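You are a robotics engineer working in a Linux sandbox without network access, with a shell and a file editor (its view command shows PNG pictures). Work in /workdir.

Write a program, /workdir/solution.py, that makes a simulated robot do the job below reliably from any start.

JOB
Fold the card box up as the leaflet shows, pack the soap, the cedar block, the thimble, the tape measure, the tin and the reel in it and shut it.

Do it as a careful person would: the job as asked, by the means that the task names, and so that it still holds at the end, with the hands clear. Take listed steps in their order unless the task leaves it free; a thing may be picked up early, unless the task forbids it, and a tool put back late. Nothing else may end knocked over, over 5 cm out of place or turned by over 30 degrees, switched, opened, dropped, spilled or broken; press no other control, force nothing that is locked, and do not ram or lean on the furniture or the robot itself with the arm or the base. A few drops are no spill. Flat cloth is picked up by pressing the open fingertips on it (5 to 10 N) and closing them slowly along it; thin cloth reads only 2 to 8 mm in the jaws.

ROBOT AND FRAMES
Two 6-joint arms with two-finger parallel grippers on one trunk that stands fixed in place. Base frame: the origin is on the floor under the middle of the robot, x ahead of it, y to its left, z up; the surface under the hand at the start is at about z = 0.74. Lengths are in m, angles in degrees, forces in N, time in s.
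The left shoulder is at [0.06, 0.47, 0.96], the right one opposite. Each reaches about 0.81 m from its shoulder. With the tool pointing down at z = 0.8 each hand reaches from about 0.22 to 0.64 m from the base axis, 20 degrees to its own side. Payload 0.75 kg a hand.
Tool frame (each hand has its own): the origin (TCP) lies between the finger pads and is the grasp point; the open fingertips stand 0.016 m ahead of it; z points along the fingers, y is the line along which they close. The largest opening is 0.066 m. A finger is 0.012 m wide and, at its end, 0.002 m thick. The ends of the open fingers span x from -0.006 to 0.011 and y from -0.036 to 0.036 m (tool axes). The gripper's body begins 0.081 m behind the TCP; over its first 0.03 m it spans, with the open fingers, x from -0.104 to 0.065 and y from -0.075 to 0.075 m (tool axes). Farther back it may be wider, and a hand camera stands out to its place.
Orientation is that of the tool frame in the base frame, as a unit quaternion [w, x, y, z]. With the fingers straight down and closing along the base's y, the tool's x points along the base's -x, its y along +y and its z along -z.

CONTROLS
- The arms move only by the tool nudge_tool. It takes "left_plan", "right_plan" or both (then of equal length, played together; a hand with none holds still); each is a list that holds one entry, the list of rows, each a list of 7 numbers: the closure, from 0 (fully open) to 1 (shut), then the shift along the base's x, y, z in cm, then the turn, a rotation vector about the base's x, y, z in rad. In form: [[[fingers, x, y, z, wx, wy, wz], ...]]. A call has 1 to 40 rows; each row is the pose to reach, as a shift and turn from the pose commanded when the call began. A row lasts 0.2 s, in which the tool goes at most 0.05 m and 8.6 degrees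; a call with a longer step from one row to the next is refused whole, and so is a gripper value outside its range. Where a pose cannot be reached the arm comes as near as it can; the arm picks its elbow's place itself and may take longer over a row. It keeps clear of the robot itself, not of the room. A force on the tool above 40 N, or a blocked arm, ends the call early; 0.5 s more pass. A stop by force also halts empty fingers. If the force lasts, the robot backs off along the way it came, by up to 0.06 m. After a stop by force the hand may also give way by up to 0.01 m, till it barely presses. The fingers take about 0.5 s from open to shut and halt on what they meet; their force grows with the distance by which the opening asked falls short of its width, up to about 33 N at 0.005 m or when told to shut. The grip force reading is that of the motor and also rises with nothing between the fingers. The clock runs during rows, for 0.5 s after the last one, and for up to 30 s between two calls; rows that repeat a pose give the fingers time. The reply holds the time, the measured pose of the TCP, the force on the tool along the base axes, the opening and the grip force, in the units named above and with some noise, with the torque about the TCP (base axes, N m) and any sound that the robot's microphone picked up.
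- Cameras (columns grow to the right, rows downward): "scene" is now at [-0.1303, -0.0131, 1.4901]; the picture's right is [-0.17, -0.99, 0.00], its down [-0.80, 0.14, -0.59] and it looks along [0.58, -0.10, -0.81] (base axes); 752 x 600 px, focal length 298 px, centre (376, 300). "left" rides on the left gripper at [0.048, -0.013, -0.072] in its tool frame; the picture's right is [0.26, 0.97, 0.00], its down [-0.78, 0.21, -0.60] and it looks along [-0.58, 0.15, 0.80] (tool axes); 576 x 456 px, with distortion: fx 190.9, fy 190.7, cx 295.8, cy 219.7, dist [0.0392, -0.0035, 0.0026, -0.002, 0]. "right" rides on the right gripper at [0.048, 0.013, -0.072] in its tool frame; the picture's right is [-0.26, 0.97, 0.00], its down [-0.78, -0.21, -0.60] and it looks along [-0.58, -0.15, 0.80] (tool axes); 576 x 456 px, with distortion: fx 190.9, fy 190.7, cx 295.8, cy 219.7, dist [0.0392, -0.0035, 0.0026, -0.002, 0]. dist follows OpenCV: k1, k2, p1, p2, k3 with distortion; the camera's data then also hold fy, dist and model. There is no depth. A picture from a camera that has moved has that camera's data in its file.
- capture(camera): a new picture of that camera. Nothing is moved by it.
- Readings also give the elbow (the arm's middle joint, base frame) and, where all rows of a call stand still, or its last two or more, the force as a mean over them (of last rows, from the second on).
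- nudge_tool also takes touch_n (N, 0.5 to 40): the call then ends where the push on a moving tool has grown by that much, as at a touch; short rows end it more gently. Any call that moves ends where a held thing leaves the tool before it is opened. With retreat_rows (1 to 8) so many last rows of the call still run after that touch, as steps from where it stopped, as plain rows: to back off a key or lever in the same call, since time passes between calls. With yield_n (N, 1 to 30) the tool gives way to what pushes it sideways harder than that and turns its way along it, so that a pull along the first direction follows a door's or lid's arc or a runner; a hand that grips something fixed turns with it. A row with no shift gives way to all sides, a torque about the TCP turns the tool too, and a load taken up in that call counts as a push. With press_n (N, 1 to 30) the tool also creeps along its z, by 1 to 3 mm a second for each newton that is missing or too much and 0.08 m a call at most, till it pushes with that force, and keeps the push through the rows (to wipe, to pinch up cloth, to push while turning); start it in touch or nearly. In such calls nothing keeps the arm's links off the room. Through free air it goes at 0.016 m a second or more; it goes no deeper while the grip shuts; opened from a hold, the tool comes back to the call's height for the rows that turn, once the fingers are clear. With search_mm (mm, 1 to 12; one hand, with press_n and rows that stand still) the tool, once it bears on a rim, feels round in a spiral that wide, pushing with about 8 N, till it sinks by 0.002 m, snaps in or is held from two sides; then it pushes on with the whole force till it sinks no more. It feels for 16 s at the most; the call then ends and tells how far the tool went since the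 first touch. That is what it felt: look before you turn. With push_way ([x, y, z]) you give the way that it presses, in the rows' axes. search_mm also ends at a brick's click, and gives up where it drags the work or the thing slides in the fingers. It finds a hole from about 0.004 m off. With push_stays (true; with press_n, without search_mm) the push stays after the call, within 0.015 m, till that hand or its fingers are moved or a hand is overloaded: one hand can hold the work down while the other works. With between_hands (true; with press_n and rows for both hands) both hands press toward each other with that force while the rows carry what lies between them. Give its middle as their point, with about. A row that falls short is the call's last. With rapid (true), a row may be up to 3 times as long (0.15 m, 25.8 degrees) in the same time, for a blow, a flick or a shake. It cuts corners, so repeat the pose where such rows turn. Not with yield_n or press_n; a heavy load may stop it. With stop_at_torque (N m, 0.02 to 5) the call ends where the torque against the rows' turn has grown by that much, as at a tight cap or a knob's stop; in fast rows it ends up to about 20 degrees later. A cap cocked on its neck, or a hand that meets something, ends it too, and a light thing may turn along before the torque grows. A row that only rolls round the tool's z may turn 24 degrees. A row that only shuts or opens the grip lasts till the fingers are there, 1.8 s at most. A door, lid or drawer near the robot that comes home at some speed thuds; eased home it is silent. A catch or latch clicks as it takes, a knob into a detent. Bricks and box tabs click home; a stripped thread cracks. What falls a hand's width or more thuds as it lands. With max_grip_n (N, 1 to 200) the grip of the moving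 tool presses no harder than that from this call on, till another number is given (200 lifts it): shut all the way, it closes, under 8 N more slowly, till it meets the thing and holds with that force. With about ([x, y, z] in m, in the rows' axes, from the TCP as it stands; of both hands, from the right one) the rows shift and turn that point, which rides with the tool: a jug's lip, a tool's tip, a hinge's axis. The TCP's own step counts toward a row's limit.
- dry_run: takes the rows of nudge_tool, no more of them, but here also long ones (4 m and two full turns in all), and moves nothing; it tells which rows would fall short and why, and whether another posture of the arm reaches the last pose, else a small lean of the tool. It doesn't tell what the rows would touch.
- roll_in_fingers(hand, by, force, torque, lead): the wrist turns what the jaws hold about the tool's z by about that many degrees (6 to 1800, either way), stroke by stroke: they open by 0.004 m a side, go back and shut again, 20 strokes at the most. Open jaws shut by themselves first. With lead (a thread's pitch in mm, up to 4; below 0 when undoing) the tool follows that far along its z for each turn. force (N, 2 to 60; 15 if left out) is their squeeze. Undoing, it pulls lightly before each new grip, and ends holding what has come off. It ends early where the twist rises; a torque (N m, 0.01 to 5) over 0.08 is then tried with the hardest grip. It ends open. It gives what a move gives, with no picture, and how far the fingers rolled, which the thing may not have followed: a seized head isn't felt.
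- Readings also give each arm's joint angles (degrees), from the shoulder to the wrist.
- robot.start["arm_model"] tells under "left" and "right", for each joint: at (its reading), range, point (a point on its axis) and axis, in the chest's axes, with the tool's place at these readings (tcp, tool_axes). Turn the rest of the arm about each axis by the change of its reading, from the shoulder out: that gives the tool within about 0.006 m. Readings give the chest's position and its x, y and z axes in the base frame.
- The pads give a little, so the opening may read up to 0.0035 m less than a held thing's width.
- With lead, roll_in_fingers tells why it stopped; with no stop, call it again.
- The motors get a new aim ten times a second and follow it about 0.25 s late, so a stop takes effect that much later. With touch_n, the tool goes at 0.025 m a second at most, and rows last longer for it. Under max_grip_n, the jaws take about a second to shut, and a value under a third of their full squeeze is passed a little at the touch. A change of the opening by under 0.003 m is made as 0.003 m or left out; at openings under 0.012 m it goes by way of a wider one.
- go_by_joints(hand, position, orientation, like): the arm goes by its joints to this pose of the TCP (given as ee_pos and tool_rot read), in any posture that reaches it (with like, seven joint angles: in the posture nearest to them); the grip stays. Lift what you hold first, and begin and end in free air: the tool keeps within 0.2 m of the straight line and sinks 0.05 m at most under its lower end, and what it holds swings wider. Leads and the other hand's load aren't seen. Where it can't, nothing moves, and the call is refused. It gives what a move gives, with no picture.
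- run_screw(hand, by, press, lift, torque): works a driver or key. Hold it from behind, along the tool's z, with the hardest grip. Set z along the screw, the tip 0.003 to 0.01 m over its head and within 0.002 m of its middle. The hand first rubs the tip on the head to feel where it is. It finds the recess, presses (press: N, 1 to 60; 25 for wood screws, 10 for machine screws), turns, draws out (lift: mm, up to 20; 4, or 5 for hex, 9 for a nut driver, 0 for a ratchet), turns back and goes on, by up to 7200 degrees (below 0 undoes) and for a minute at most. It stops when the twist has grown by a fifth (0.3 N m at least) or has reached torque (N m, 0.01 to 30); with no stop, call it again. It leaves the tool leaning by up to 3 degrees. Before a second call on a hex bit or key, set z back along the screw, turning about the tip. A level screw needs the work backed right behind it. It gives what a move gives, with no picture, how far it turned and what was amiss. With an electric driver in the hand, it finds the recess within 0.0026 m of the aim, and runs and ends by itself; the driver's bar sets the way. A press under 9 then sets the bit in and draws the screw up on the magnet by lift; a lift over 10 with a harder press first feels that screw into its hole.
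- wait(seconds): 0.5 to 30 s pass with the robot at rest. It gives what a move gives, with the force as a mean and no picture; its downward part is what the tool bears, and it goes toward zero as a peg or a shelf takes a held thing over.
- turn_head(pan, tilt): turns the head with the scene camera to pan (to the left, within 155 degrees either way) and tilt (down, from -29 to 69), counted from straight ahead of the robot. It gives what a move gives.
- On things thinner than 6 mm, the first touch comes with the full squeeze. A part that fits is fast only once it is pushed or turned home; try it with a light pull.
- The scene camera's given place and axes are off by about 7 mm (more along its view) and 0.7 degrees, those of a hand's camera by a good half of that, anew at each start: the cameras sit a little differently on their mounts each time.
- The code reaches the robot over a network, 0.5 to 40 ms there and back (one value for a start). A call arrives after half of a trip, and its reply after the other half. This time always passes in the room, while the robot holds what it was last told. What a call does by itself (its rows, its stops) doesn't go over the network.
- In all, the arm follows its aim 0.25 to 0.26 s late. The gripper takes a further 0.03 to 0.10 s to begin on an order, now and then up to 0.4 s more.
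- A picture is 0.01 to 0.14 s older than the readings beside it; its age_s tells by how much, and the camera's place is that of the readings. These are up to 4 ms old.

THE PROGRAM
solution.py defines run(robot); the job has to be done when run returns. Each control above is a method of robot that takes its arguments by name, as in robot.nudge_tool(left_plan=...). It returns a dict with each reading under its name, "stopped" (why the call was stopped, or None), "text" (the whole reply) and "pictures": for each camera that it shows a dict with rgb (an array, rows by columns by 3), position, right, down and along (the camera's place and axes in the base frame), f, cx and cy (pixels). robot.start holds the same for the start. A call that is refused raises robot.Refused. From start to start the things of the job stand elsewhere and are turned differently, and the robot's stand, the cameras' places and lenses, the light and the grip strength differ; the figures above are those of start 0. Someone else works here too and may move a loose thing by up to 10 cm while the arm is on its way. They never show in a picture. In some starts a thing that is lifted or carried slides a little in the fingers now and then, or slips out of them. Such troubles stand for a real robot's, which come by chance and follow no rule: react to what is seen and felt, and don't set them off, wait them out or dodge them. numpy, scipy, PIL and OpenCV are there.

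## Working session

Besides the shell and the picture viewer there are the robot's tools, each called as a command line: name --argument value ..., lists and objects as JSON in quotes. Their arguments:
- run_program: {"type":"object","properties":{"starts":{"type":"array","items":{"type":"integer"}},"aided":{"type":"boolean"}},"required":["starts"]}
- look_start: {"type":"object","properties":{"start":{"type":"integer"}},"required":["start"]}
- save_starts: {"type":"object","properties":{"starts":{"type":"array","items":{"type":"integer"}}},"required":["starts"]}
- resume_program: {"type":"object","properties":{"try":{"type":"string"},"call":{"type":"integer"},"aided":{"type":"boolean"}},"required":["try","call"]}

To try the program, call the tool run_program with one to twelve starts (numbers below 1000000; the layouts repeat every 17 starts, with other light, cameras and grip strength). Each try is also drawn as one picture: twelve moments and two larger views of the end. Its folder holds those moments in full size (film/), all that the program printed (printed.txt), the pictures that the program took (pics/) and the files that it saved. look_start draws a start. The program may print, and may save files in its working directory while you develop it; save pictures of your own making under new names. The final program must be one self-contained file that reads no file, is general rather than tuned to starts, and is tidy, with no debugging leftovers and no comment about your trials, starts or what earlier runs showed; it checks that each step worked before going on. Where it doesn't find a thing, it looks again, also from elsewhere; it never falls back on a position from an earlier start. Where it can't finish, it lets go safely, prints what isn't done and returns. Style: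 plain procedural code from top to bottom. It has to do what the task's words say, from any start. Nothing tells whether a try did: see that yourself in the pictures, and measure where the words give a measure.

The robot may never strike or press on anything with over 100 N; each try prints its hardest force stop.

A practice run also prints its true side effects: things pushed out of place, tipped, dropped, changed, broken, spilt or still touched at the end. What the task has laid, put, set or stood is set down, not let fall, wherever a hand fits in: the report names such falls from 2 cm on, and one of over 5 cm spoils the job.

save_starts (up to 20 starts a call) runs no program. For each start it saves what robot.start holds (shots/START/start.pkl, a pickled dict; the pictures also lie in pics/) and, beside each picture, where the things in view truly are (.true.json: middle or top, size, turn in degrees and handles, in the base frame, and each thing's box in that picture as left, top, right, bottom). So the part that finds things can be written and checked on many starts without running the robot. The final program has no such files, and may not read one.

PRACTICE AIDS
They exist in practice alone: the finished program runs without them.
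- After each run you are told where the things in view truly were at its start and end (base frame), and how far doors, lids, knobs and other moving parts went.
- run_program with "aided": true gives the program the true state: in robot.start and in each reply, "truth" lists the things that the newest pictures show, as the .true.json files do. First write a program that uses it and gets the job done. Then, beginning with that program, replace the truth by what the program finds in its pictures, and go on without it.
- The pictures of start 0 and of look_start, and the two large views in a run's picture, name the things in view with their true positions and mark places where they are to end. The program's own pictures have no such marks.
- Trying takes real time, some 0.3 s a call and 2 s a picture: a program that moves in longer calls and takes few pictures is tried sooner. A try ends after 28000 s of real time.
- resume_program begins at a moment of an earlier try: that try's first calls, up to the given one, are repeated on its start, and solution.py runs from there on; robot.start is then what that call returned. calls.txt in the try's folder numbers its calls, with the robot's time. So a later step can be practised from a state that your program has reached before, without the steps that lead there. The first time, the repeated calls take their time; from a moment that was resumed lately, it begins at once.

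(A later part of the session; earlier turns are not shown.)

```bash
cd /workdir && ls && wc -l dev/*.py && cat dev/mk.sh dev/l.sh && cat dev/ctl.py
```

```text
dev
pics
runs
shots
solution.py
start0
   68 dev/cal1.py
   21 dev/cal2.py
  143 dev/ctl.py
   16 dev/e1.py
   18 dev/e2.py
   20 dev/e3.py
   25 dev/e4.py
   23 dev/e5.py
   15 dev/e6.py
   25 dev/e7.py
   32 dev/e8.py
   46 dev/e9.py
   21 dev/fing.py
   44 dev/fing2.py
  144 dev/fold.py
   13 dev/kin.py
   18 dev/kinlib.py
   66 dev/lib0.py
   24 dev/lookt.py
    7 dev/m1.py
   27 dev/m2.py
   45 dev/mock.py
   14 dev/model.py
   19 dev/pn.py
   13 dev/pv.py
   36 dev/rect.py
   23 dev/sag.py
   17 dev/sheet.py
   13 dev/top.py
  996 total
#!/bin/bash
# mk.sh libs... : concatenates into solution.py
cd /workdir/dev; cat "$@" > ../solution.py
#!/bin/bash
cat $(ls -d /workdir/runs/* | tail -1)/log.txt | cut -c1-200
import numpy as np, pickle, cv2
from scipy.spatial.transform import Rotation as Rot
np.set_printoptions(precision=4,suppress=True,linewidth=170)
S={}
LOG=[]
SIDE={'left':1,'right':-1}
LIMITS=np.radians([[-175,175],[-104,70],[2,178],[-175,175],[-105,126],[-175,175]])
FRICTION=np.radians([.30,.62,.47,.19,.14,.26])
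STIFF=np.array([80,290,245,28,70,15.])
TIP=np.array([0.003,0,0.016])
TABLE=0.74
def unit(v): v=np.asarray(v,float); return v/np.linalg.norm(v)
def rot(v): return cv2.Rodrigues(np.asarray(v,float))[0]
def rvec(R): return Rot.from_matrix(R).as_rotvec()
def Rz(a): c,s=np.cos(a),np.sin(a); return np.array([[c,-s,0],[s,c,0],[0,0,1]])
def Ry(a): c,s=np.cos(a),np.sin(a); return np.array([[c,0,s],[0,1,0],[-s,0,c]])
def Rx(a): c,s=np.cos(a),np.sin(a); return np.array([[1,0,0],[0,c,-s],[0,s,c]])
def quat(R):
    x,y,z,w=Rot.from_matrix(R).as_quat(); return [w,x,y,z]
def mat(q): return Rot.from_quat([q[1],q[2],q[3],q[0]]).as_matrix()
def frame(z,x):
    z=unit(z); x=np.asarray(x,float); x=unit(x-z*(x@z)); return np.c_[x,np.cross(z,x),z]
def chain(h,q):
    s=SIDE[h]; R0=Rz(-s*q[0]); R1=R0@Ry(q[1]); R2=R1@Ry(q[2]); R3=R2@Rz(-s*q[3]); R=R3@Ry(q[4])@Rz(-s*q[5])
    sh=np.array([0.06,0.47*s,0.96]); el=sh+R1@[0.05955,0,0.3]; wr=el+0.3*R2[:,2]
    return wr+0.1998*R[:,2],R,np.array([sh,sh,el,wr,wr,wr]),np.array([[0,0,-s],R0[:,1],R0[:,1],-s*R2[:,2],R3[:,1],-s*R[:,2]])
def fk(h,q): return chain(h,q)[:2]
def wrap(a): return (a+np.pi)%(2*np.pi)-np.pi
def ik(h,p,R,near=np.zeros(6)):
    s=SIDE[h]; w=np.array(p)-0.1998*R[:,2]-[0.06,0.47*s,0.96]; a=np.hypot(0.05955,0.3); d=np.linalg.norm(w)
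    if d>a+0.3: return None
    q0=-s*np.arctan2(w[1],w[0]); lean=np.arctan2(0.05955,0.3)
    q1=np.arctan2(np.hypot(w[0],w[1]),w[2])-np.arccos((a*a+d*d-0.09)/(2*a*d))-lean
    q2=np.arccos((d*d-a*a-0.09)/(0.6*a))+lean
    M=(Rz(-s*q0)@Ry(q1+q2)).T@R
    q=np.array([q0,q1,q2,-s*np.arctan2(M[1,2],M[0,2]),np.arccos(np.clip(M[2,2],-1,1)),-s*np.arctan2(M[2,1],-M[2,0])])
    if abs(wrap(q[3]-near[3]))>np.pi/2: q[3:]=wrap(q[3]+np.pi),-q[4],wrap(q[5]+np.pi)
    return q
def sag(h,q):
    p,R,pts,ax=chain(h,q); t=ax@np.cross(R[:,2],[0,0,-1.]); ua,fa=np.sin(q[1]+.196),np.sin(q[1]+q[2])
    return np.radians([0,.88*ua+.62*fa+.17*t[1],.6*fa+.1*t[2],.48*t[3],.28*t[4],0])
def log(*a):
    S['f'].write(' '.join(str(x) for x in a)+'\n'); S['f'].flush()
def call(name,**k):
    r=getattr(S['robot'],name)(**k); S['n']+=1
    if 'clock' in r and 'left_ee_pos' in r: S['r']=r
    for t in r.get('truth',[]): S['T'][t['name']]=t
    if r.get('stopped'): log('STOP',S['n'],r['stopped'])
    for l in r['text'].split('\n'):
        if l.split(':')[0].split('_')[0] not in('clock','left','right','chest position','chest axes','head pan, tilt','taken','truth','stops so far','stops') and 'allow a turn' not in l and 'stops so far' not in l: log('   !',S['n'],l[:250])
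    return r
def read(h,r=None): r=r or S['r']; return np.array(r[h+'_ee_pos']),mat(r[h+'_tool_rot'])
def joints(h,r=None):
    a=np.radians(np.delete((r or S['r'])[h+'_joint angles'],2)); q=ik(h,*read(h,r),a)
    return a if q is None or np.abs(q-a).max()>.01 else q
def force(h): return np.array(S['r'][h+'_force'])
def here(h):
    p,R=fk(h,joints(h)+S['dq'][h]); return p+R@TIP,R
def wanted(h,p,R,near):
    q=ik(h,p-R@TIP,R,near)
    if q is None: raise ValueError(f'out of reach {h} {p} {R[:,2]}')
    return q-S['dq'][h]
def command(h,q,f):
    p,R,pts,ax=chain(h,q)
    c=q-sag(h,q)+FRICTION*S['way'][h]+S['bias'][h]+np.cross(ax,p+R@TIP-pts)@f/STIFF
    if np.any(c<LIMITS[:,0]+.02) or np.any(c>LIMITS[:,1]-.02): raise ValueError(f'joint limit {h} {np.degrees(c)}')
    return c
def begin(robot):
    S.update(robot=robot,r=robot.start,f=open('log.txt','w'),n=0,T={t['name']:t for t in robot.start.get('truth',[])})
    for k in('cmd','aim','way','bias','dq','q'): S[k]={h:np.zeros(6) for h in SIDE}
def jump(h,p,R,g=None):
    q=wanted(h,p,R,np.zeros(6)); S['way'][h]=np.zeros(6); S['bias'][h]=np.zeros(6); c=command(h,q,np.zeros(3)); pc,Rc=fk(h,c)
    call('go_by_joints',hand=h,position=list(map(float,pc)),orientation=quat(Rc),like=list(map(float,np.degrees(np.insert(c,2,0)))))
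    S['cmd'][h]=c; S['q'][h]=q; S['aim'][h]=(np.array(p,float),R,round(1-S['r'][h+'_grip_width']/.066,2) if g is None else g,np.zeros(3))
def send(rows,**k):
    """rows: hand -> list of (joint command, grip)"""
    N=len(next(iter(rows.values())))
    for a in range(0,N,40):
        kw={}
        for h in rows:
            p0,R0=fk(h,S['cmd'][h]); plan=[]
            for c,g in rows[h][a:a+40]:
                p,R=fk(h,c); plan.append([float(g),*map(float,100*(p-p0)),*map(float,rvec(R@R0.T))])
            kw[h+'_plan']=[plan]; S['cmd'][h]=c
        r=call('nudge_tool',**kw,**k)
        if r['stopped']:
            for h in rows:
                if h in r['stopped'] or 'hand' not in r['stopped']:
                    S['cmd'][h]=joints(h); S['q'][h]=joints(h); S['way'][h]=np.zeros(6); S['aim'][h]=here(h)+(S['aim'][h][2],np.zeros(3))
            break
    return r
def move(paths,step=0.02,turn=6,hold=0,**k):
    """paths: hand -> list of (tip, R, grip, force); None keeps a value"""
    rows={h:[] for h in paths}
    for i in range(max(len(v) for v in paths.values())):
        cur=dict(S['aim']); nxt={}
        for h in paths:
            w=tuple(paths[h][min(i,len(paths[h])-1)])+(None,)*3
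            nxt[h]=tuple(cur[h][j] if w[j] is None else np.array(w[j],float) for j in range(4))
        n=max(1,*[int(np.ceil(max(np.linalg.norm(nxt[h][0]-cur[h][0])/step,np.degrees(np.linalg.norm(rvec(nxt[h][1]@cur[h][1].T)))/turn,np.linalg.norm(nxt[h][3]-cur[h][3])/4)-1e-6)) for h in paths])
        for h in paths:
            w=rvec(nxt[h][1]@cur[h][1].T)
            for t in np.arange(1,n+1)/n:
                q=wanted(h,cur[h][0]+t*(nxt[h][0]-cur[h][0]),rot(t*w)@cur[h][1],S['q'][h])
                S['way'][h]=np.clip(S['way'][h]+(q-S['q'][h])/0.002,-1,1); S['q'][h]=q
                rows[h].append((command(h,q,cur[h][3]+t*(nxt[h][3]-cur[h][3])),cur[h][2]+t*(nxt[h][2]-cur[h][2])))
            S['aim'][h]=nxt[h]
    for h in paths: rows[h]+=[rows[h][-1]]*hold
    return send(rows,**k)
def go(h,p=None,R=None,g=None,f=None,**k): return move({h:[(p,R,g,f)]},**k)
def rel(h,d,**k): return go(h,S['aim'][h][0]+d,**k)
def settle(*hs,tol=0.0015,tries=4):
    for _ in range(tries):
        rows={}
        for h in hs:
            if np.linalg.norm(here(h)[0]-S['aim'][h][0])<tol: continue
            e=S['q'][h]-joints(h); act=np.abs(e)>np.radians([.08,.08,.1,.3,.25,.6])
            flip=act&(e*S['way'][h]<0.5*np.abs(e))
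            S['way'][h]=np.where(flip,np.sign(e),S['way'][h]); S['bias'][h]=np.clip(S['bias'][h]+np.where(act&~flip,e,0),-FRICTION,FRICTION)
            rows[h]=[(command(h,S['q'][h],S['aim'][h][3]),S['aim'][h][2])]
        if not rows: break
        send(rows)
    for h in hs: S['bias'][h]=S['bias'][h]*0.5
def snap(cam,tag=''):
    r=call('capture',camera=cam); p=r['pictures'][cam]
    LOG.append(dict(cam=cam,tag=tag,n=S['n'],pic=p,r={k:v for k,v in S['r'].items() if k not in('pictures','text','truth')},truth=r.get('truth')))
    return p
def status(h,tag=''):
    p,R=here(h); c,C=S['aim'][h][:2]; B=S.get('box',(np.zeros(3),np.eye(3)))
    log(S['n'],tag,h[0],'tip',np.round(1000*B[1].T@(p-B[0]),1),'err',np.round(1000*B[1].T@(p-c),1),'F',np.round(B[1].T@force(h),1),'w',S['r'][h+'_grip_width'])
def angles(tag='',cams=('scene',)):
    A={}
    for c in cams:
        snap(c,tag); A.update({t['name']:t for t in LOG[-1]['truth']})
    b=A.get('card box',{})
    log(S['n'],tag,'|','; '.join('%s %.0f'%(''.join(w[0] if w in('left','right') else w for w in n[9:].split()),t['now']) for n,t in sorted(A.items()) if 'now' in t and 'card' in n and abs(t['now'])>.5),'|',b.get('centre'),b.get('yaw'),b.get('tilt'))
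def truebox():
    b=S['T']['card box']; S['box']=(np.array([*b['centre'][:2],TABLE]),Rz(np.radians(b['yaw'])))
def W(*p): return S['box'][0]+S['box'][1]@np.array(p,float)
def V(*v): return S['box'][1]@np.array(v,float)
def end():
    pickle.dump(LOG,open('log.pkl','wb'))
DQ7={'left':np.radians([0.49,0.27,-0.09,-0.63,-0.77,0.17]),'right':np.radians([-0.91,-0.32,0.41,2.54,-0.38,1.16])}
```

```bash
cd /workdir && cat dev/model.py dev/lookt.py dev/fold.py dev/m1.py
```

```text
CARD=0.003
# name: parent, point on the crease, direction in which the flat panel leaves it
CREASES={'front':('floor',(0,-.0815),(0,-1)),'top':('front',(0,-.1295),(0,-1)),'inner':('top',(0,-.1365),(0,-1)),
 'back':('floor',(0,.0815),(0,1)),'lid':('back',(0,.1297),(0,1)),'flap':('lid',(0,.2828),(0,1))}
for n,s in(('near',1),('far',-1)):
    CREASES[n+' side']=('floor',(s*.0965,0),(s,0)); CREASES[n+' wing']=('lid',(s*.0917,.205),(s,0))
    CREASES[n+' front ear']=(n+' side',(s*.12125,-.0785),(0,-1)); CREASES[n+' back ear']=(n+' side',(s*.12125,.0785),(0,1))
def panel(name,A):
    """rotation and shift that take flat coordinates of a panel into the box frame"""
    if name=='floor': return np.eye(3),np.zeros(3)
    parent,p,u=CREASES[name]; R,t=panel(parent,A); p=np.array([*p,CARD/2]); Q=rot(np.radians(A[name])*np.array([u[1],-u[0],0.]))
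    return R@Q,t+R@(p-Q@p)
def on(name,p,**k):
    R,t=panel(name,{**S['A'],**k}); return R@np.array(p,float)+t
from scipy.optimize import least_squares
TN={'front':'front wall','top':'wall top','inner':'inner wall','back':'back wall','lid':'lid','flap':'lid flap'}
def tname(n):
    if n in TN: return TN[n]
    near='right' if S['F']=='left' else 'left'; far='left' if near=='right' else 'right'
    return n.replace('near',near).replace('far',far).replace('wing','lid wing')
def setbox(x,y,yaw):
    v=np.array([-np.sin(yaw),np.cos(yaw),0]); u=np.array([np.cos(yaw),np.sin(yaw),0])*(1 if S['F']=='left' else -1)
    S['box']=(np.array([x,y,TABLE]),np.c_[u,v,[0,0,1]]); S['pose']=np.array([x,y,yaw])
def look(tag='',cams=('scene','left','right')):
    T={}
    for c in cams:
        snap(c,tag); T.update({t['name']:t for t in LOG[-1]['truth']})
    b=S['T']['card box']
    if 'F' not in S:
        S['F'],S['B']=('left','right') if abs(b['yaw'])>90 else('right','left'); S['A']={n:0. for n in CREASES}
    seen=[n for n in CREASES if 'card box '+tname(n) in T]
    for n in T:
        if 'card box ' in n and n[9:] not in [tname(m) for m in CREASES]+['inside']: log('UNKNOWN',n)
    for n in seen: S['A'][n]=T['card box '+tname(n)]['now']
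    def res(x):
        setbox(*x); return np.concatenate([(W(0,0,0)[:2]-b['centre'][:2])*2,[.03*(x[2]-np.radians(b['yaw']))]]+[(W(*on(n,[*CREASES[n][1],.0015]))-T['card box '+tname(n)]['pivot'])[:2] for n in seen])
    r=least_squares(res,[*b['centre'][:2],np.radians(b['yaw'])],loss='cauchy',f_scale=.001); setbox(*r.x)
    log(S['n'],tag,'|','; '.join('%s %.0f%s'%(n.replace(' front ear','FE').replace(' back ear','BE').replace('near','n').replace('far','f').replace(' side','S').replace(' wing','W'),a,'' if n in seen else '?') for n,a in S['A'].items() if abs(a)>1.5),'| %.4f %.4f %.1f'%(*r.x[:2],np.degrees(r.x[2])),b['centre'][2],b['tilt'])
UP=np.array([0,0,1.]); X=np.array([1.,0,0]); Y=np.array([0,1.,0]); NONE=np.zeros(3)
BODY=np.array([[x,y,z] for x in(-.104,.065) for y in(-.075,.075) for z in(-.097,-.127)])
def cs(a): a=np.radians(a); return np.cos(a),np.sin(a)
def closure(w): return float(np.clip(1-w/.066,0,1))
def grip(p,z,across,w,cam,f=NONE,finger=1):
    """box-frame pose: the fingertip at p, the other one w further along across"""
    z=unit(z); j=unit(across-z*(across@z)); x=np.cross(j,z); x=x*np.sign(x@cam)
    return W(*(p+finger*j*w/2)),frame(V(*z),V(*x)),closure(w),V(*f)
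def reaches(h,poses):
    q=np.zeros(6)
    for p,R,*_ in poses:
        q=ik(h,p-R@TIP,R,q); b=p+BODY@R.T
        if q is None or np.any(q<LIMITS[:,0]+.09) or np.any(q>LIMITS[:,1]-.08) or abs(q[4])<.25: return False
        if np.any((b[:,0]<.195)&(b[:,2]<.85)) or b[:,2].min()<TABLE+.004: return False
    return True
def choose(h,options,poses):
    for o in options:
        P=poses(o)
        if reaches(h,[(P[0][0]+.05*UP,P[0][1])]+P): log('   chose',o); return P
    raise ValueError('no way to reach')
def arrive(h,pose,rise=.05,gap=.006):
    p,R,g=pose[:3]
    if here(h)[0][2]<p[2]+rise: leave(h,p[2]+rise-here(h)[0][2])
    jump(h,p+rise*UP,R); move({h:[(p+rise*UP,R,g),(p+gap*UP,)]}); settle(h)
def leave(h,rise=.08):
    move({h:[(S['aim'][h][0]+.008*UP,None,None,NONE),(S['aim'][h][0]+rise*UP,)]})
def park(h):
    leave(h,max(.01,TABLE+.13-here(h)[0][2])); jump(h,np.array([.36,.27*SIDE[h],.97]),frame([0,-.35*SIDE[h],-1],[-.2,SIDE[h],0]))
def hold(h,x,y,press=18,tilts=(40,30,50,20),w=.04):
    a=Y*(1 if h==S['F'] else -1)
    pose,=choose(h,tilts,lambda t:[grip(np.array([x,y,CARD+.005*cs(t)[1]]),a*cs(t)[1]-UP*cs(t)[0],X,w,-a,-press*UP,0)])
    arrive(h,pose,.09); move({h:[pose]},step=.003); S['press']=press
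def clamp(h,name,y,angle=92,press=10,tilts=(35,30,40,25,45,20)):
    s=np.sign(CREASES[name][1][0]); a=Y*(1 if h==S['F'] else -1)
    def poses(tilt):
        def pose(t,w,f):
            R,p=panel(name,{**S['A'],name:t}); return grip(R@[s*.118,y,CARD/2]+p,a*cs(tilt)[1]-R@X*s*cs(tilt)[0],R[:,2],w,-a,f,0)
        return [pose(S['A'][name],.03,NONE),pose(S['A'][name],0,NONE),pose(angle,0,-press*UP)]
    P=choose(h,tilts,poses); arrive(h,P[0],.07,0); move({h:P[1:2]},hold=4,max_grip_n=25); move({h:P[2:]},step=.004,turn=3); S['press']=press; status(h,'clamp')
def unclamp(h):
    go(h,f=NONE); go(h,g=.55,hold=2); leave(h,.07)
def both(h,path,**k):
    other='left' if h=='right' else 'right'
    return move({h:path,other:[(None,None,None,-S['press']*UP-.7*p[3]*[1,1,0]) for p in path]},**k)
def pinch(h,name,edge,out,cam,squeeze,press,top=26):
    def pose(roll,w,d,z,f,g):
        c,s=cs(roll); p,R,_,f=grip(edge-out*d+UP*(z+.005*cs(tilt)[1]),(out*s-UP*c)*cs(tilt)[0]-cam*cs(tilt)[1],out*c+UP*s,w,cam,f); return p,R,g,f
    for tilt in(0,3,6,9,12):
        p=pose(-5,.066,.062,.006,-3*UP,0)
        if reaches(h,[p,pose(top,.06,.06,.003,NONE,0)]): break
    else: raise ValueError('no reach for pinch')
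    arrive(h,p,gap=.008); move({h:[p,pose(-5,.066,.065,.006,-2*UP,0)]},step=.002)
    d=(W(*edge)-here(h)[0])@V(*out)+.033
    move({h:[pose(-2,.066,d,.003,-press*UP,0)]},step=.002,turn=2)
    go(h,g=1,max_grip_n=squeeze,hold=4); w=S['r'][h+'_grip_width']; move({h:[pose(-4,w,d,.003,-(press+10)*UP,1)]},hold=2); status(h,'sunk'); w=S['r'][h+'_grip_width']; move({h:[pose(0,w,d,.003,-press*UP,1)]},turn=2); ws=[w]
    for a in(0,1,2,3):
        move({h:[pose(r,w,d,.003,-press*UP,1) for r in np.linspace(a,a+1,4)[1:]*top/4]}); ws.append(S['r'][h+'_grip_width']); snap(h)
        ws.append(S['T']['card box '+tname(name)]['now'])
    log('pinch',tilt,squeeze,press,round(d,4),ws); status(h); call('wait',seconds=4)
    go(h,g=closure(S['r'][h+'_grip_width']+.006),hold=1); leave(h,.05); look('pinched',(h,))
def sweep(h,crease,out,length,start,peak,lean,cam,moment=.2,dwell=14):
    def poses(tilt):
        ct,st=cs(tilt)
        def pose(t,r,f):
            c,s=cs(np.interp(t,[0,40,90],[-18,-18,0])); p=crease+r*(out*cs(t)[0]+UP*cs(t)[1])+UP*(.005*st-.001)
            return grip(p,(out*s-UP*c)*ct+lean*st,-out*c-UP*s,.03,cam,f)
        def push(t):
            return np.interp(t,[0,15,45],[.2,.6,1])*(UP*cs(t)[0]-out*cs(t)[1])*moment/length-np.interp(t,[0,25,60],[7,5,0])*out
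        arc=[pose(t,length-np.interp(t,[0,15,50],[.004,.004,.007]),push(t)) for t in np.linspace(0,peak,1+int(peak/4))]
        return [pose(0,length+.006,-1*UP),pose(0,length-.004,-3*out),pose(0,length-.004,-7*out)]+arc+[pose(peak-20,length-.007,push(peak)/3),pose(peak*.5,length-.004,NONE)]
    P=choose(h,range(0,50,5),poses)
    arrive(h,P[0]); both(h,P[:3],step=.003); both(h,P[3:-2]); status(h,'swept')
    if dwell: call('wait',seconds=dwell)
    look('peak',(h,)); both(h,P[-2:]); leave(h,.06)
def ear(h,name,peak=140):
    side,(x,y),(_,v)=CREASES[name]; s=np.sign(x)
    def poses(tilt):
        def pose(t,f):
            R,p=panel(name,{**S['A'],name:t,side:np.interp(t,[70,peak],[S['A'][side],92])})
            return grip(R@[s*.113,y+v*.04,-.002]+p,-Y*v*cs(tilt)[1]-UP*cs(tilt)[0]-.14*s*X,-s*X,.04,Y*v,R[:,2]*f)
        t0=S['A'][name]
        return [pose(t0-25,0)]+[pose(t,1.5) for t in np.linspace(t0,peak,20)]+[pose(t,0) for t in np.linspace(peak-15,peak-70,4)]
    P=choose(h,(30,35,40,25,45,50,55,20,15),poses)
    arrive(h,P[0],.06); move({h:P[:-4]}); status(h,'ear'); call('wait',seconds=12); look('peak',(h,)); move({h:P[-4:]}); leave(h,.06)
def slide(x,y,yaw):
    F,B=S['F'],S['B']; hold(F,0,-.11,7,(25,15,35,45)); hold(B,0,.17,7,(25,15,35,45)); p0=S['pose'].copy(); d=np.array([x,y,yaw])-p0; d[2]=(d[2]+np.pi)%(2*np.pi)-np.pi
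    path={h:[(np.array([*(p0+t*d)[:2],0])+Rz(t*d[2])@(S['aim'][h][0]-[*p0[:2],0]),) for t in np.linspace(.1,1,10)] for h in SIDE}
    for h in SIDE: path[h]=[(p[0],None,None,-7*UP+2*unit(path[h][-1][0]-path[h][0][0])) for p in path[h]]
    move(path,step=.008); leave(F); leave(B)
def drag(h,d):
    p=S['aim'][h][0]; u=unit(d)
    move({h:[(p,None,None,-8*UP),(p+d,None,None,-8*UP+3.5*u),(p+d,None,None,-S['press']*UP)]},step=.008)
def sides():
    F,B=S['F'],S['B']
    slide(.445,.055,np.pi); look('slid'); hold(B,0,.05,18)
    for name,s in(('near side',1),('far side',-1)):
        if s<0: drag(B,np.array([.38-S['pose'][0],.005,0])); look('dragged')
        for squeeze in(10,8,12):
            pinch(F,name,np.array([s*.145,-.062,0]),s*X,-Y,squeeze,1.3*squeeze+4)
            if S['A'][name]>3: break
        else: raise ValueError('no crack')
        sweep(F,np.array([s*.0965,-.04,.0015]),s*X,.0485,S['A'][name],134,Y,-Y); look(name)
    leave(B)
def ears():
    F,B=S['F'],S['B']
    if S['A']['near back ear']<50:
        park(B); hold(F,0,-.06,14); drag(F,np.array([.428-S['pose'][0],-.02,0])); look()
        for n in('near','far'): ear(B,n+' back ear'); look(n)
    park(F); hold(B,0,.06,18); look()
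    for n in('near','far'): ear(F,n+' front ear'); look(n)
def front():
    F,B=S['F'],S['B']; leave(B,.1); look(); clamp(B,'near side',.015); look('clamped')
    for squeeze in(7,8,6):
        pinch(F,'top',np.array([0,-.1835,0]),-Y,X,squeeze,1.3*squeeze+4,36)
        if S['A']['top']+S['A']['inner']>6: break
    else: raise ValueError('no crack')
    def pose(y,z,e,w,fy=0,fz=0,finger=1):
        c,s=cs(e); return grip(np.array([0,y,z]),Y*c-UP*s,Y*s+UP*c,w,X,Y*fy+UP*fz,finger)
    P=[pose(-.195,.002,45,.02,0,-1),pose(-.165,.002,45,.02,2,-1),pose(-.138,.003,45,.02,3,-1)]
    arrive(F,P[0]); both(F,P,step=.004); status(F); look('under',(F,))
    both(F,[pose(-.14,.007,45,0,1,0)],hold=4,max_grip_n=20); status(F); look('gripped',(F,))
    def up(t):
        e=np.interp(t,[0,40,92],[45,55,92]); c,s=cs(t)
        return pose(-.0815-.048*c-.01*cs(e)[0],.0015+.048*s+.01*cs(e)[1],e,0,5*s,5*c)
    for a in(0,30,60):
        both(F,[up(t) for t in np.linspace(a+4,a+32,8)]); status(F); look('up',(F,))
    call('wait',seconds=10); both(F,[up(t) for t in(80,70)]); go(F,g=.5,f=NONE,hold=3); leave(F,.07); look('front up')
def roll():
    F,B=S['F'],S['B']
    def pose(front,top,inner,r,e,w,push,pull=0,back=0):
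        R,p=panel('inner',{'front':front,'top':top,'inner':inner}); p=R@[0,-.1365-r,-back]+p; c,s=cs(e); f=R[:,2]*push-R[:,1]*pull
        if w is None: w=max(.004,(p[1]+.083)/s); f[1]=4
        return grip(p,Y*c-UP*s,-Y*s-UP*c,w,X,f)
    f0,t0=S['A']['front'],S['A']['top']+S['A']['inner']
    P=[pose(f0,t0,0,.018,35,.04,0,0,.016)]+[pose(f,t0,0,.018,35,.04,3) for f in np.linspace(f0,90,5)]
    Q=[pose(90,t,0,.018,np.interp(t,[20,85],[38,60]),.045,10) for t in np.linspace(t0,92,10)]
    D=[pose(90,92,i,np.interp(i,[0,88],[.018,.036]),np.interp(i,[0,80],[60,90]),None,10,5) for i in np.linspace(5,88,18)]
    arrive(F,P[0],.04)
    for seg in [P,Q[:5],Q[5:]]+[D[i:i+3] for i in range(0,18,3)]:
        both(F,seg,step=.006,max_grip_n=25); status(F); look('roll',(F,B))
    go(F,g=1,hold=5); status(F); look('squeezed')
    for f in(10,20):
        go(F,f=-f*UP,hold=3); status(F); look('down',(F,B))
    go(F,g=.6,f=NONE,hold=2); leave(F); look('done'); unclamp(B); look()
def run(robot):
    begin(robot); S['dq']=DQ7
    try:
        for h in SIDE: jump(h,*here(h))
        look('start'); S['A']['near side']=72; front(); roll()
    except ValueError as e: log('ERR',e)
    end()
```

```bash
cd /workdir && ls pics start0/pics dev/*.png | head -60; ls runs | tail -12; cat dev/pv.py dev/mock.py; cat /tmp/t.py; cat shots/0/pics/*scene*.true.json | head -c 3000
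```

```text
dev/leaf.png
dev/sheet0.png
dev/sheet1.png
dev/v.png

pics:

start0/pics:
000_left.json
000_left.png
000_right.json
000_right.png
000_scene.json
000_scene.png
029_start7
030_start7
031_start7
032_start7
033_start7
034_start7
035_start7
036_start7
037_start7
038_start7
039_start7
040_start7
import sys,glob,pickle,numpy as np
from PIL import Image, ImageDraw
# pv.py run cols scale n1 n2 ... (call numbers) [c=l,t,r,b]
run=sys.argv[1]; run=sorted(glob.glob('/workdir/runs/*'))[-1] if run=='-' else glob.glob(f'/workdir/runs/{run}*')[0]
L=pickle.load(open(run+'/log.pkl','rb')); cols=int(sys.argv[2]); sc=float(sys.argv[3])
crop=[tuple(map(int,a[2:].split(','))) for a in sys.argv[4:] if a[:2]=='c=']
ns=[int(a) for a in sys.argv[4:] if a[:2]!='c=']; E=[min(L,key=lambda e:abs(e['n']-n)) for n in ns]
w,h=int(576*sc),int(456*sc); W=Image.new('RGB',(w*cols,h*((len(E)+cols-1)//cols)))
for j,e in enumerate(E):
    im=Image.fromarray(e['pic']['rgb'])
    if e['cam']=='scene': im=im.crop(crop[0] if crop else (210,190,450,380))
    im=im.resize((w,h),Image.LANCZOS).point(lambda v:255*(v/255)**0.75); ImageDraw.Draw(im).text((3,3),f"{e['n']} {e['cam']} {e['tag']}",fill=(255,255,0)); W.paste(im,(w*(j%cols),h*(j//cols)))
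W.save('/workdir/dev/v.png')
# offline reach check: exec after the libs
class Mock:
    def __init__(s):
        s.q={h:np.radians([45,8,85,0,88,45])*[SIDE[h]*SIDE[h],1,1,1,1,1] for h in SIDE}; s.g={h:0. for h in SIDE}; s.start=s.reply()
    def reply(s):
        r=dict(clock=0,text='',stopped=None)
        for h in SIDE:
            q=s.q[h]+sag(h,s.q[h]); p,R=fk(h,q); r.update({h+'_ee_pos':p,h+'_tool_rot':quat(R),h+'_joint angles':np.degrees(np.insert(q,2,0)),h+'_force':[0,0,0],h+'_grip_width':.066*(1-s.g[h])})
        return r
    def go_by_joints(s,hand,position,orientation,like): s.q[hand]=np.radians(np.delete(like,2)); return s.reply()
    def nudge_tool(s,**k):
        for h in SIDE:
            if h+'_plan' in k:
                p,R=fk(h,s.q[h]); last=np.zeros(7)
                for w in np.array(k[h+'_plan'][0]):
                    if np.linalg.norm(w[1:4]-last[1:4])>5 or np.linalg.norm(rvec(rot(w[4:])@rot(last[4:]).T))>.15: print('ROW TOO LONG',h,w-last)
                    last=w; s.q[h]=ik(h,p+w[1:4]/100,rot(w[4:])@R,s.q[h]); s.g[h]=w[0]; s.worst(h)
        return s.reply()
    def worst(s,h):
        q=s.q[h]; p,R=fk(h,q); b=p+R@TIP+BODY@R.T
        m=[n for n,c in(('sing',abs(q[4])<.2),('table',b[:,2].min()<TABLE+.003),('plat',np.any((b[:,0]<.19)&(b[:,2]<.845)))) if c]
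        if m and m!=S.get('m'): print('WARN',S['n'],h,m,np.round(np.degrees(q)))
        S['m']=m
    def wait(s,seconds): return s.reply()
    def capture(s,camera): return dict(text='',pictures={camera:None})
def why(h,poses):
    q=np.zeros(6); out=[]
    for p,R,*_ in poses:
        q=ik(h,p-R@TIP,R,q); b=p+BODY@R.T
        if q is None: return 'far'
        out.append([*np.degrees(q),1000*(b[:,2].min()-TABLE),1000*np.where(b[:,2]<.85,b[:,0]-.195,.999).min()])
    return np.round(np.min(out,0)),np.round(np.max(out,0))
def choose(h,options,poses):
    for o in options:
        P=poses(o)
        if reaches(h,[(P[0][0]+.05*UP,P[0][1])]+P): print('   chose',o); return P
    for o in options: print(o,why(h,poses(o)))
    raise ValueError('no way to reach')
def look(*a,**k): pass
def log(*a): pass
def settle(*a,**k): pass
def setup(x,y,yaw=180,**A):
    begin(Mock()); S['dq']=DQ7; S['F'],S['B']='left','right'; S['A']={n:0. for n in CREASES}; S['A'].update({k.replace('_',' '):v for k,v in A.items()}); setbox(x,y,np.radians(yaw))
    S['T']={'card box '+tname(n):{'now':0} for n in CREASES}; S['press']=15
    for h in SIDE: jump(h,np.array([.36,.27*SIDE[h],.97]),frame([0,-.35*SIDE[h],-1],[-.2,SIDE[h],0]))
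for f in('ctl','model','lookt','fold','mock'): exec(open(f'/workdir/dev/{f}.py').read())
setup(.42,.035,-176.6,near_side=79,far_side=79,top=10)
front(); S["A"].update(front=52,top=13); roll()
{"time_s": 0.0, "things": [{"name": "card box", "centre": [0.425, 0.047, 0.741], "size": [0.193, 0.163, 0.003], "yaw": 144.0, "tilt": 0, "foot_top_z": [0.74, 0.743], "box": [282, 270, 360, 334]}, {"name": "soap", "centre": [0.531, 0.334, 0.75], "size": [0.058, 0.036, 0.02], "yaw": 32.0, "tilt": 0, "foot_top_z": [0.74, 0.76], "box": [220, 274, 239, 293]}, {"name": "card box inside", "top": [0.424, 0.046, 0.743], "size": [0.166, 0.126], "yaw": 144.0}, {"name": "cedar block", "centre": [0.473, -0.372, 0.749], "size": [0.056, 0.03, 0.018], "yaw": -135.0, "tilt": 0, "foot_top_z": [0.74, 0.758], "box": [438, 263, 458, 278]}, {"name": "thimble", "centre": [0.721, -0.424, 0.751], "size": [0.019, 0.019, 0.023], "yaw": 57.0, "tilt": 0, "foot_top_z": [0.74, 0.763], "box": [438, 217, 444, 224]}, {"name": "tape measure", "centre": [0.518, -0.258, 0.748], "size": [0.05, 0.046, 0.017], "yaw": 41.0, "tilt": 0, "foot_top_z": [0.74, 0.757], "box": [405, 259, 419, 271]}, {"name": "tin", "centre": [0.446, 0.262, 0.749], "size": [0.042, 0.042, 0.019], "yaw": 106.0, "tilt": 0, "foot_top_z": [0.74, 0.759], "box": [243, 294, 259, 309]}, {"name": "reel", "centre": [0.571, 0.256, 0.752], "size": [0.03, 0.03, 0.024], "yaw": 67.0, "tilt": 0, "foot_top_z": [0.74, 0.764], "box": [250, 265, 261, 276]}, {"name": "drum head", "centre": [0.368, -0.855, 0.749], "size": [0.17, 0.17, 0.019], "yaw": -90.0, "tilt": 0, "foot_top_z": [0.74, 0.759], "box": [570, 256, 629, 299]}, {"name": "card box right side", "centre": [0.328, 0.118, 0.741], "moves": "turns", "axis": [0.59, 0.81, 0.0], "pivot": [0.347, 0.104, 0.741], "now":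 0.0, "shut_open": [90.0, 0.0], "box": [273, 313, 327, 347]}, {"name": "drum shell", "centre": [0.565, -0.82, 0.802], "size": [0.155, 0.155, 0.125], "yaw": -90.0, "tilt": 0, "foot_top_z": [0.74, 0.865], "box": [535, 200, 596, 254]}, {"name": "card box right front ear", "centre": [0.392, 0.205, 0.741], "handles": [[0.408, 0.221, 0.741]], "moves": "turns", "axis": [0.81, -0.59, 0.0], "pivot": [0.374, 0.182, 0.741], "now": -0.0, "shut_open": [90.0, 0.0], "box": [259, 306, 282, 324]}, {"name": "card box right back ear", "centre": [0.266, 0.034, 0.741], "handles": [[0.257, 0.015, 0.741]], "moves": "turns", "axis": [-0.81, 0.59, 0.0], "pivot": [0.281, 0.056, 0.741], "now": 0.0, "shut_open": [90.0, 0.0], "box": [319, 335, 343, 352]}, {"name": "card box front wall", "centre": [0.488, 0.132, 0.741], "moves": "turns", "axis": [0.81, -0.59, 0.0], "pivot": [0.473, 0.113, 0.741], "now": -0.0, "shut_open": [90.0, 0.0], "box": [269, 265, 318, 313]}, {"name": "card box wall top", "centre": [0.504, 0.154, 0.741], "moves": "turns", "axis": [0.81, -0.59, 0.0], "pivot": [0.502, 0.151, 0.741], "now": -0.0, "shut_open": [90.0, 0.0], "box": [268, 265, 305, 306]}, {"name": "card box inner wall", "centre": [0.52, 0.176, 0.741], "handles": [[0.529, 0.188, 0.741]], "moves": "turns", "axis": [0.81, -0.59, 0.0], "pivot": [0.506, 0.157, 0.741], "now": -0.0, "shut_open": [90.0, 0.0], "box": [258, 2
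```

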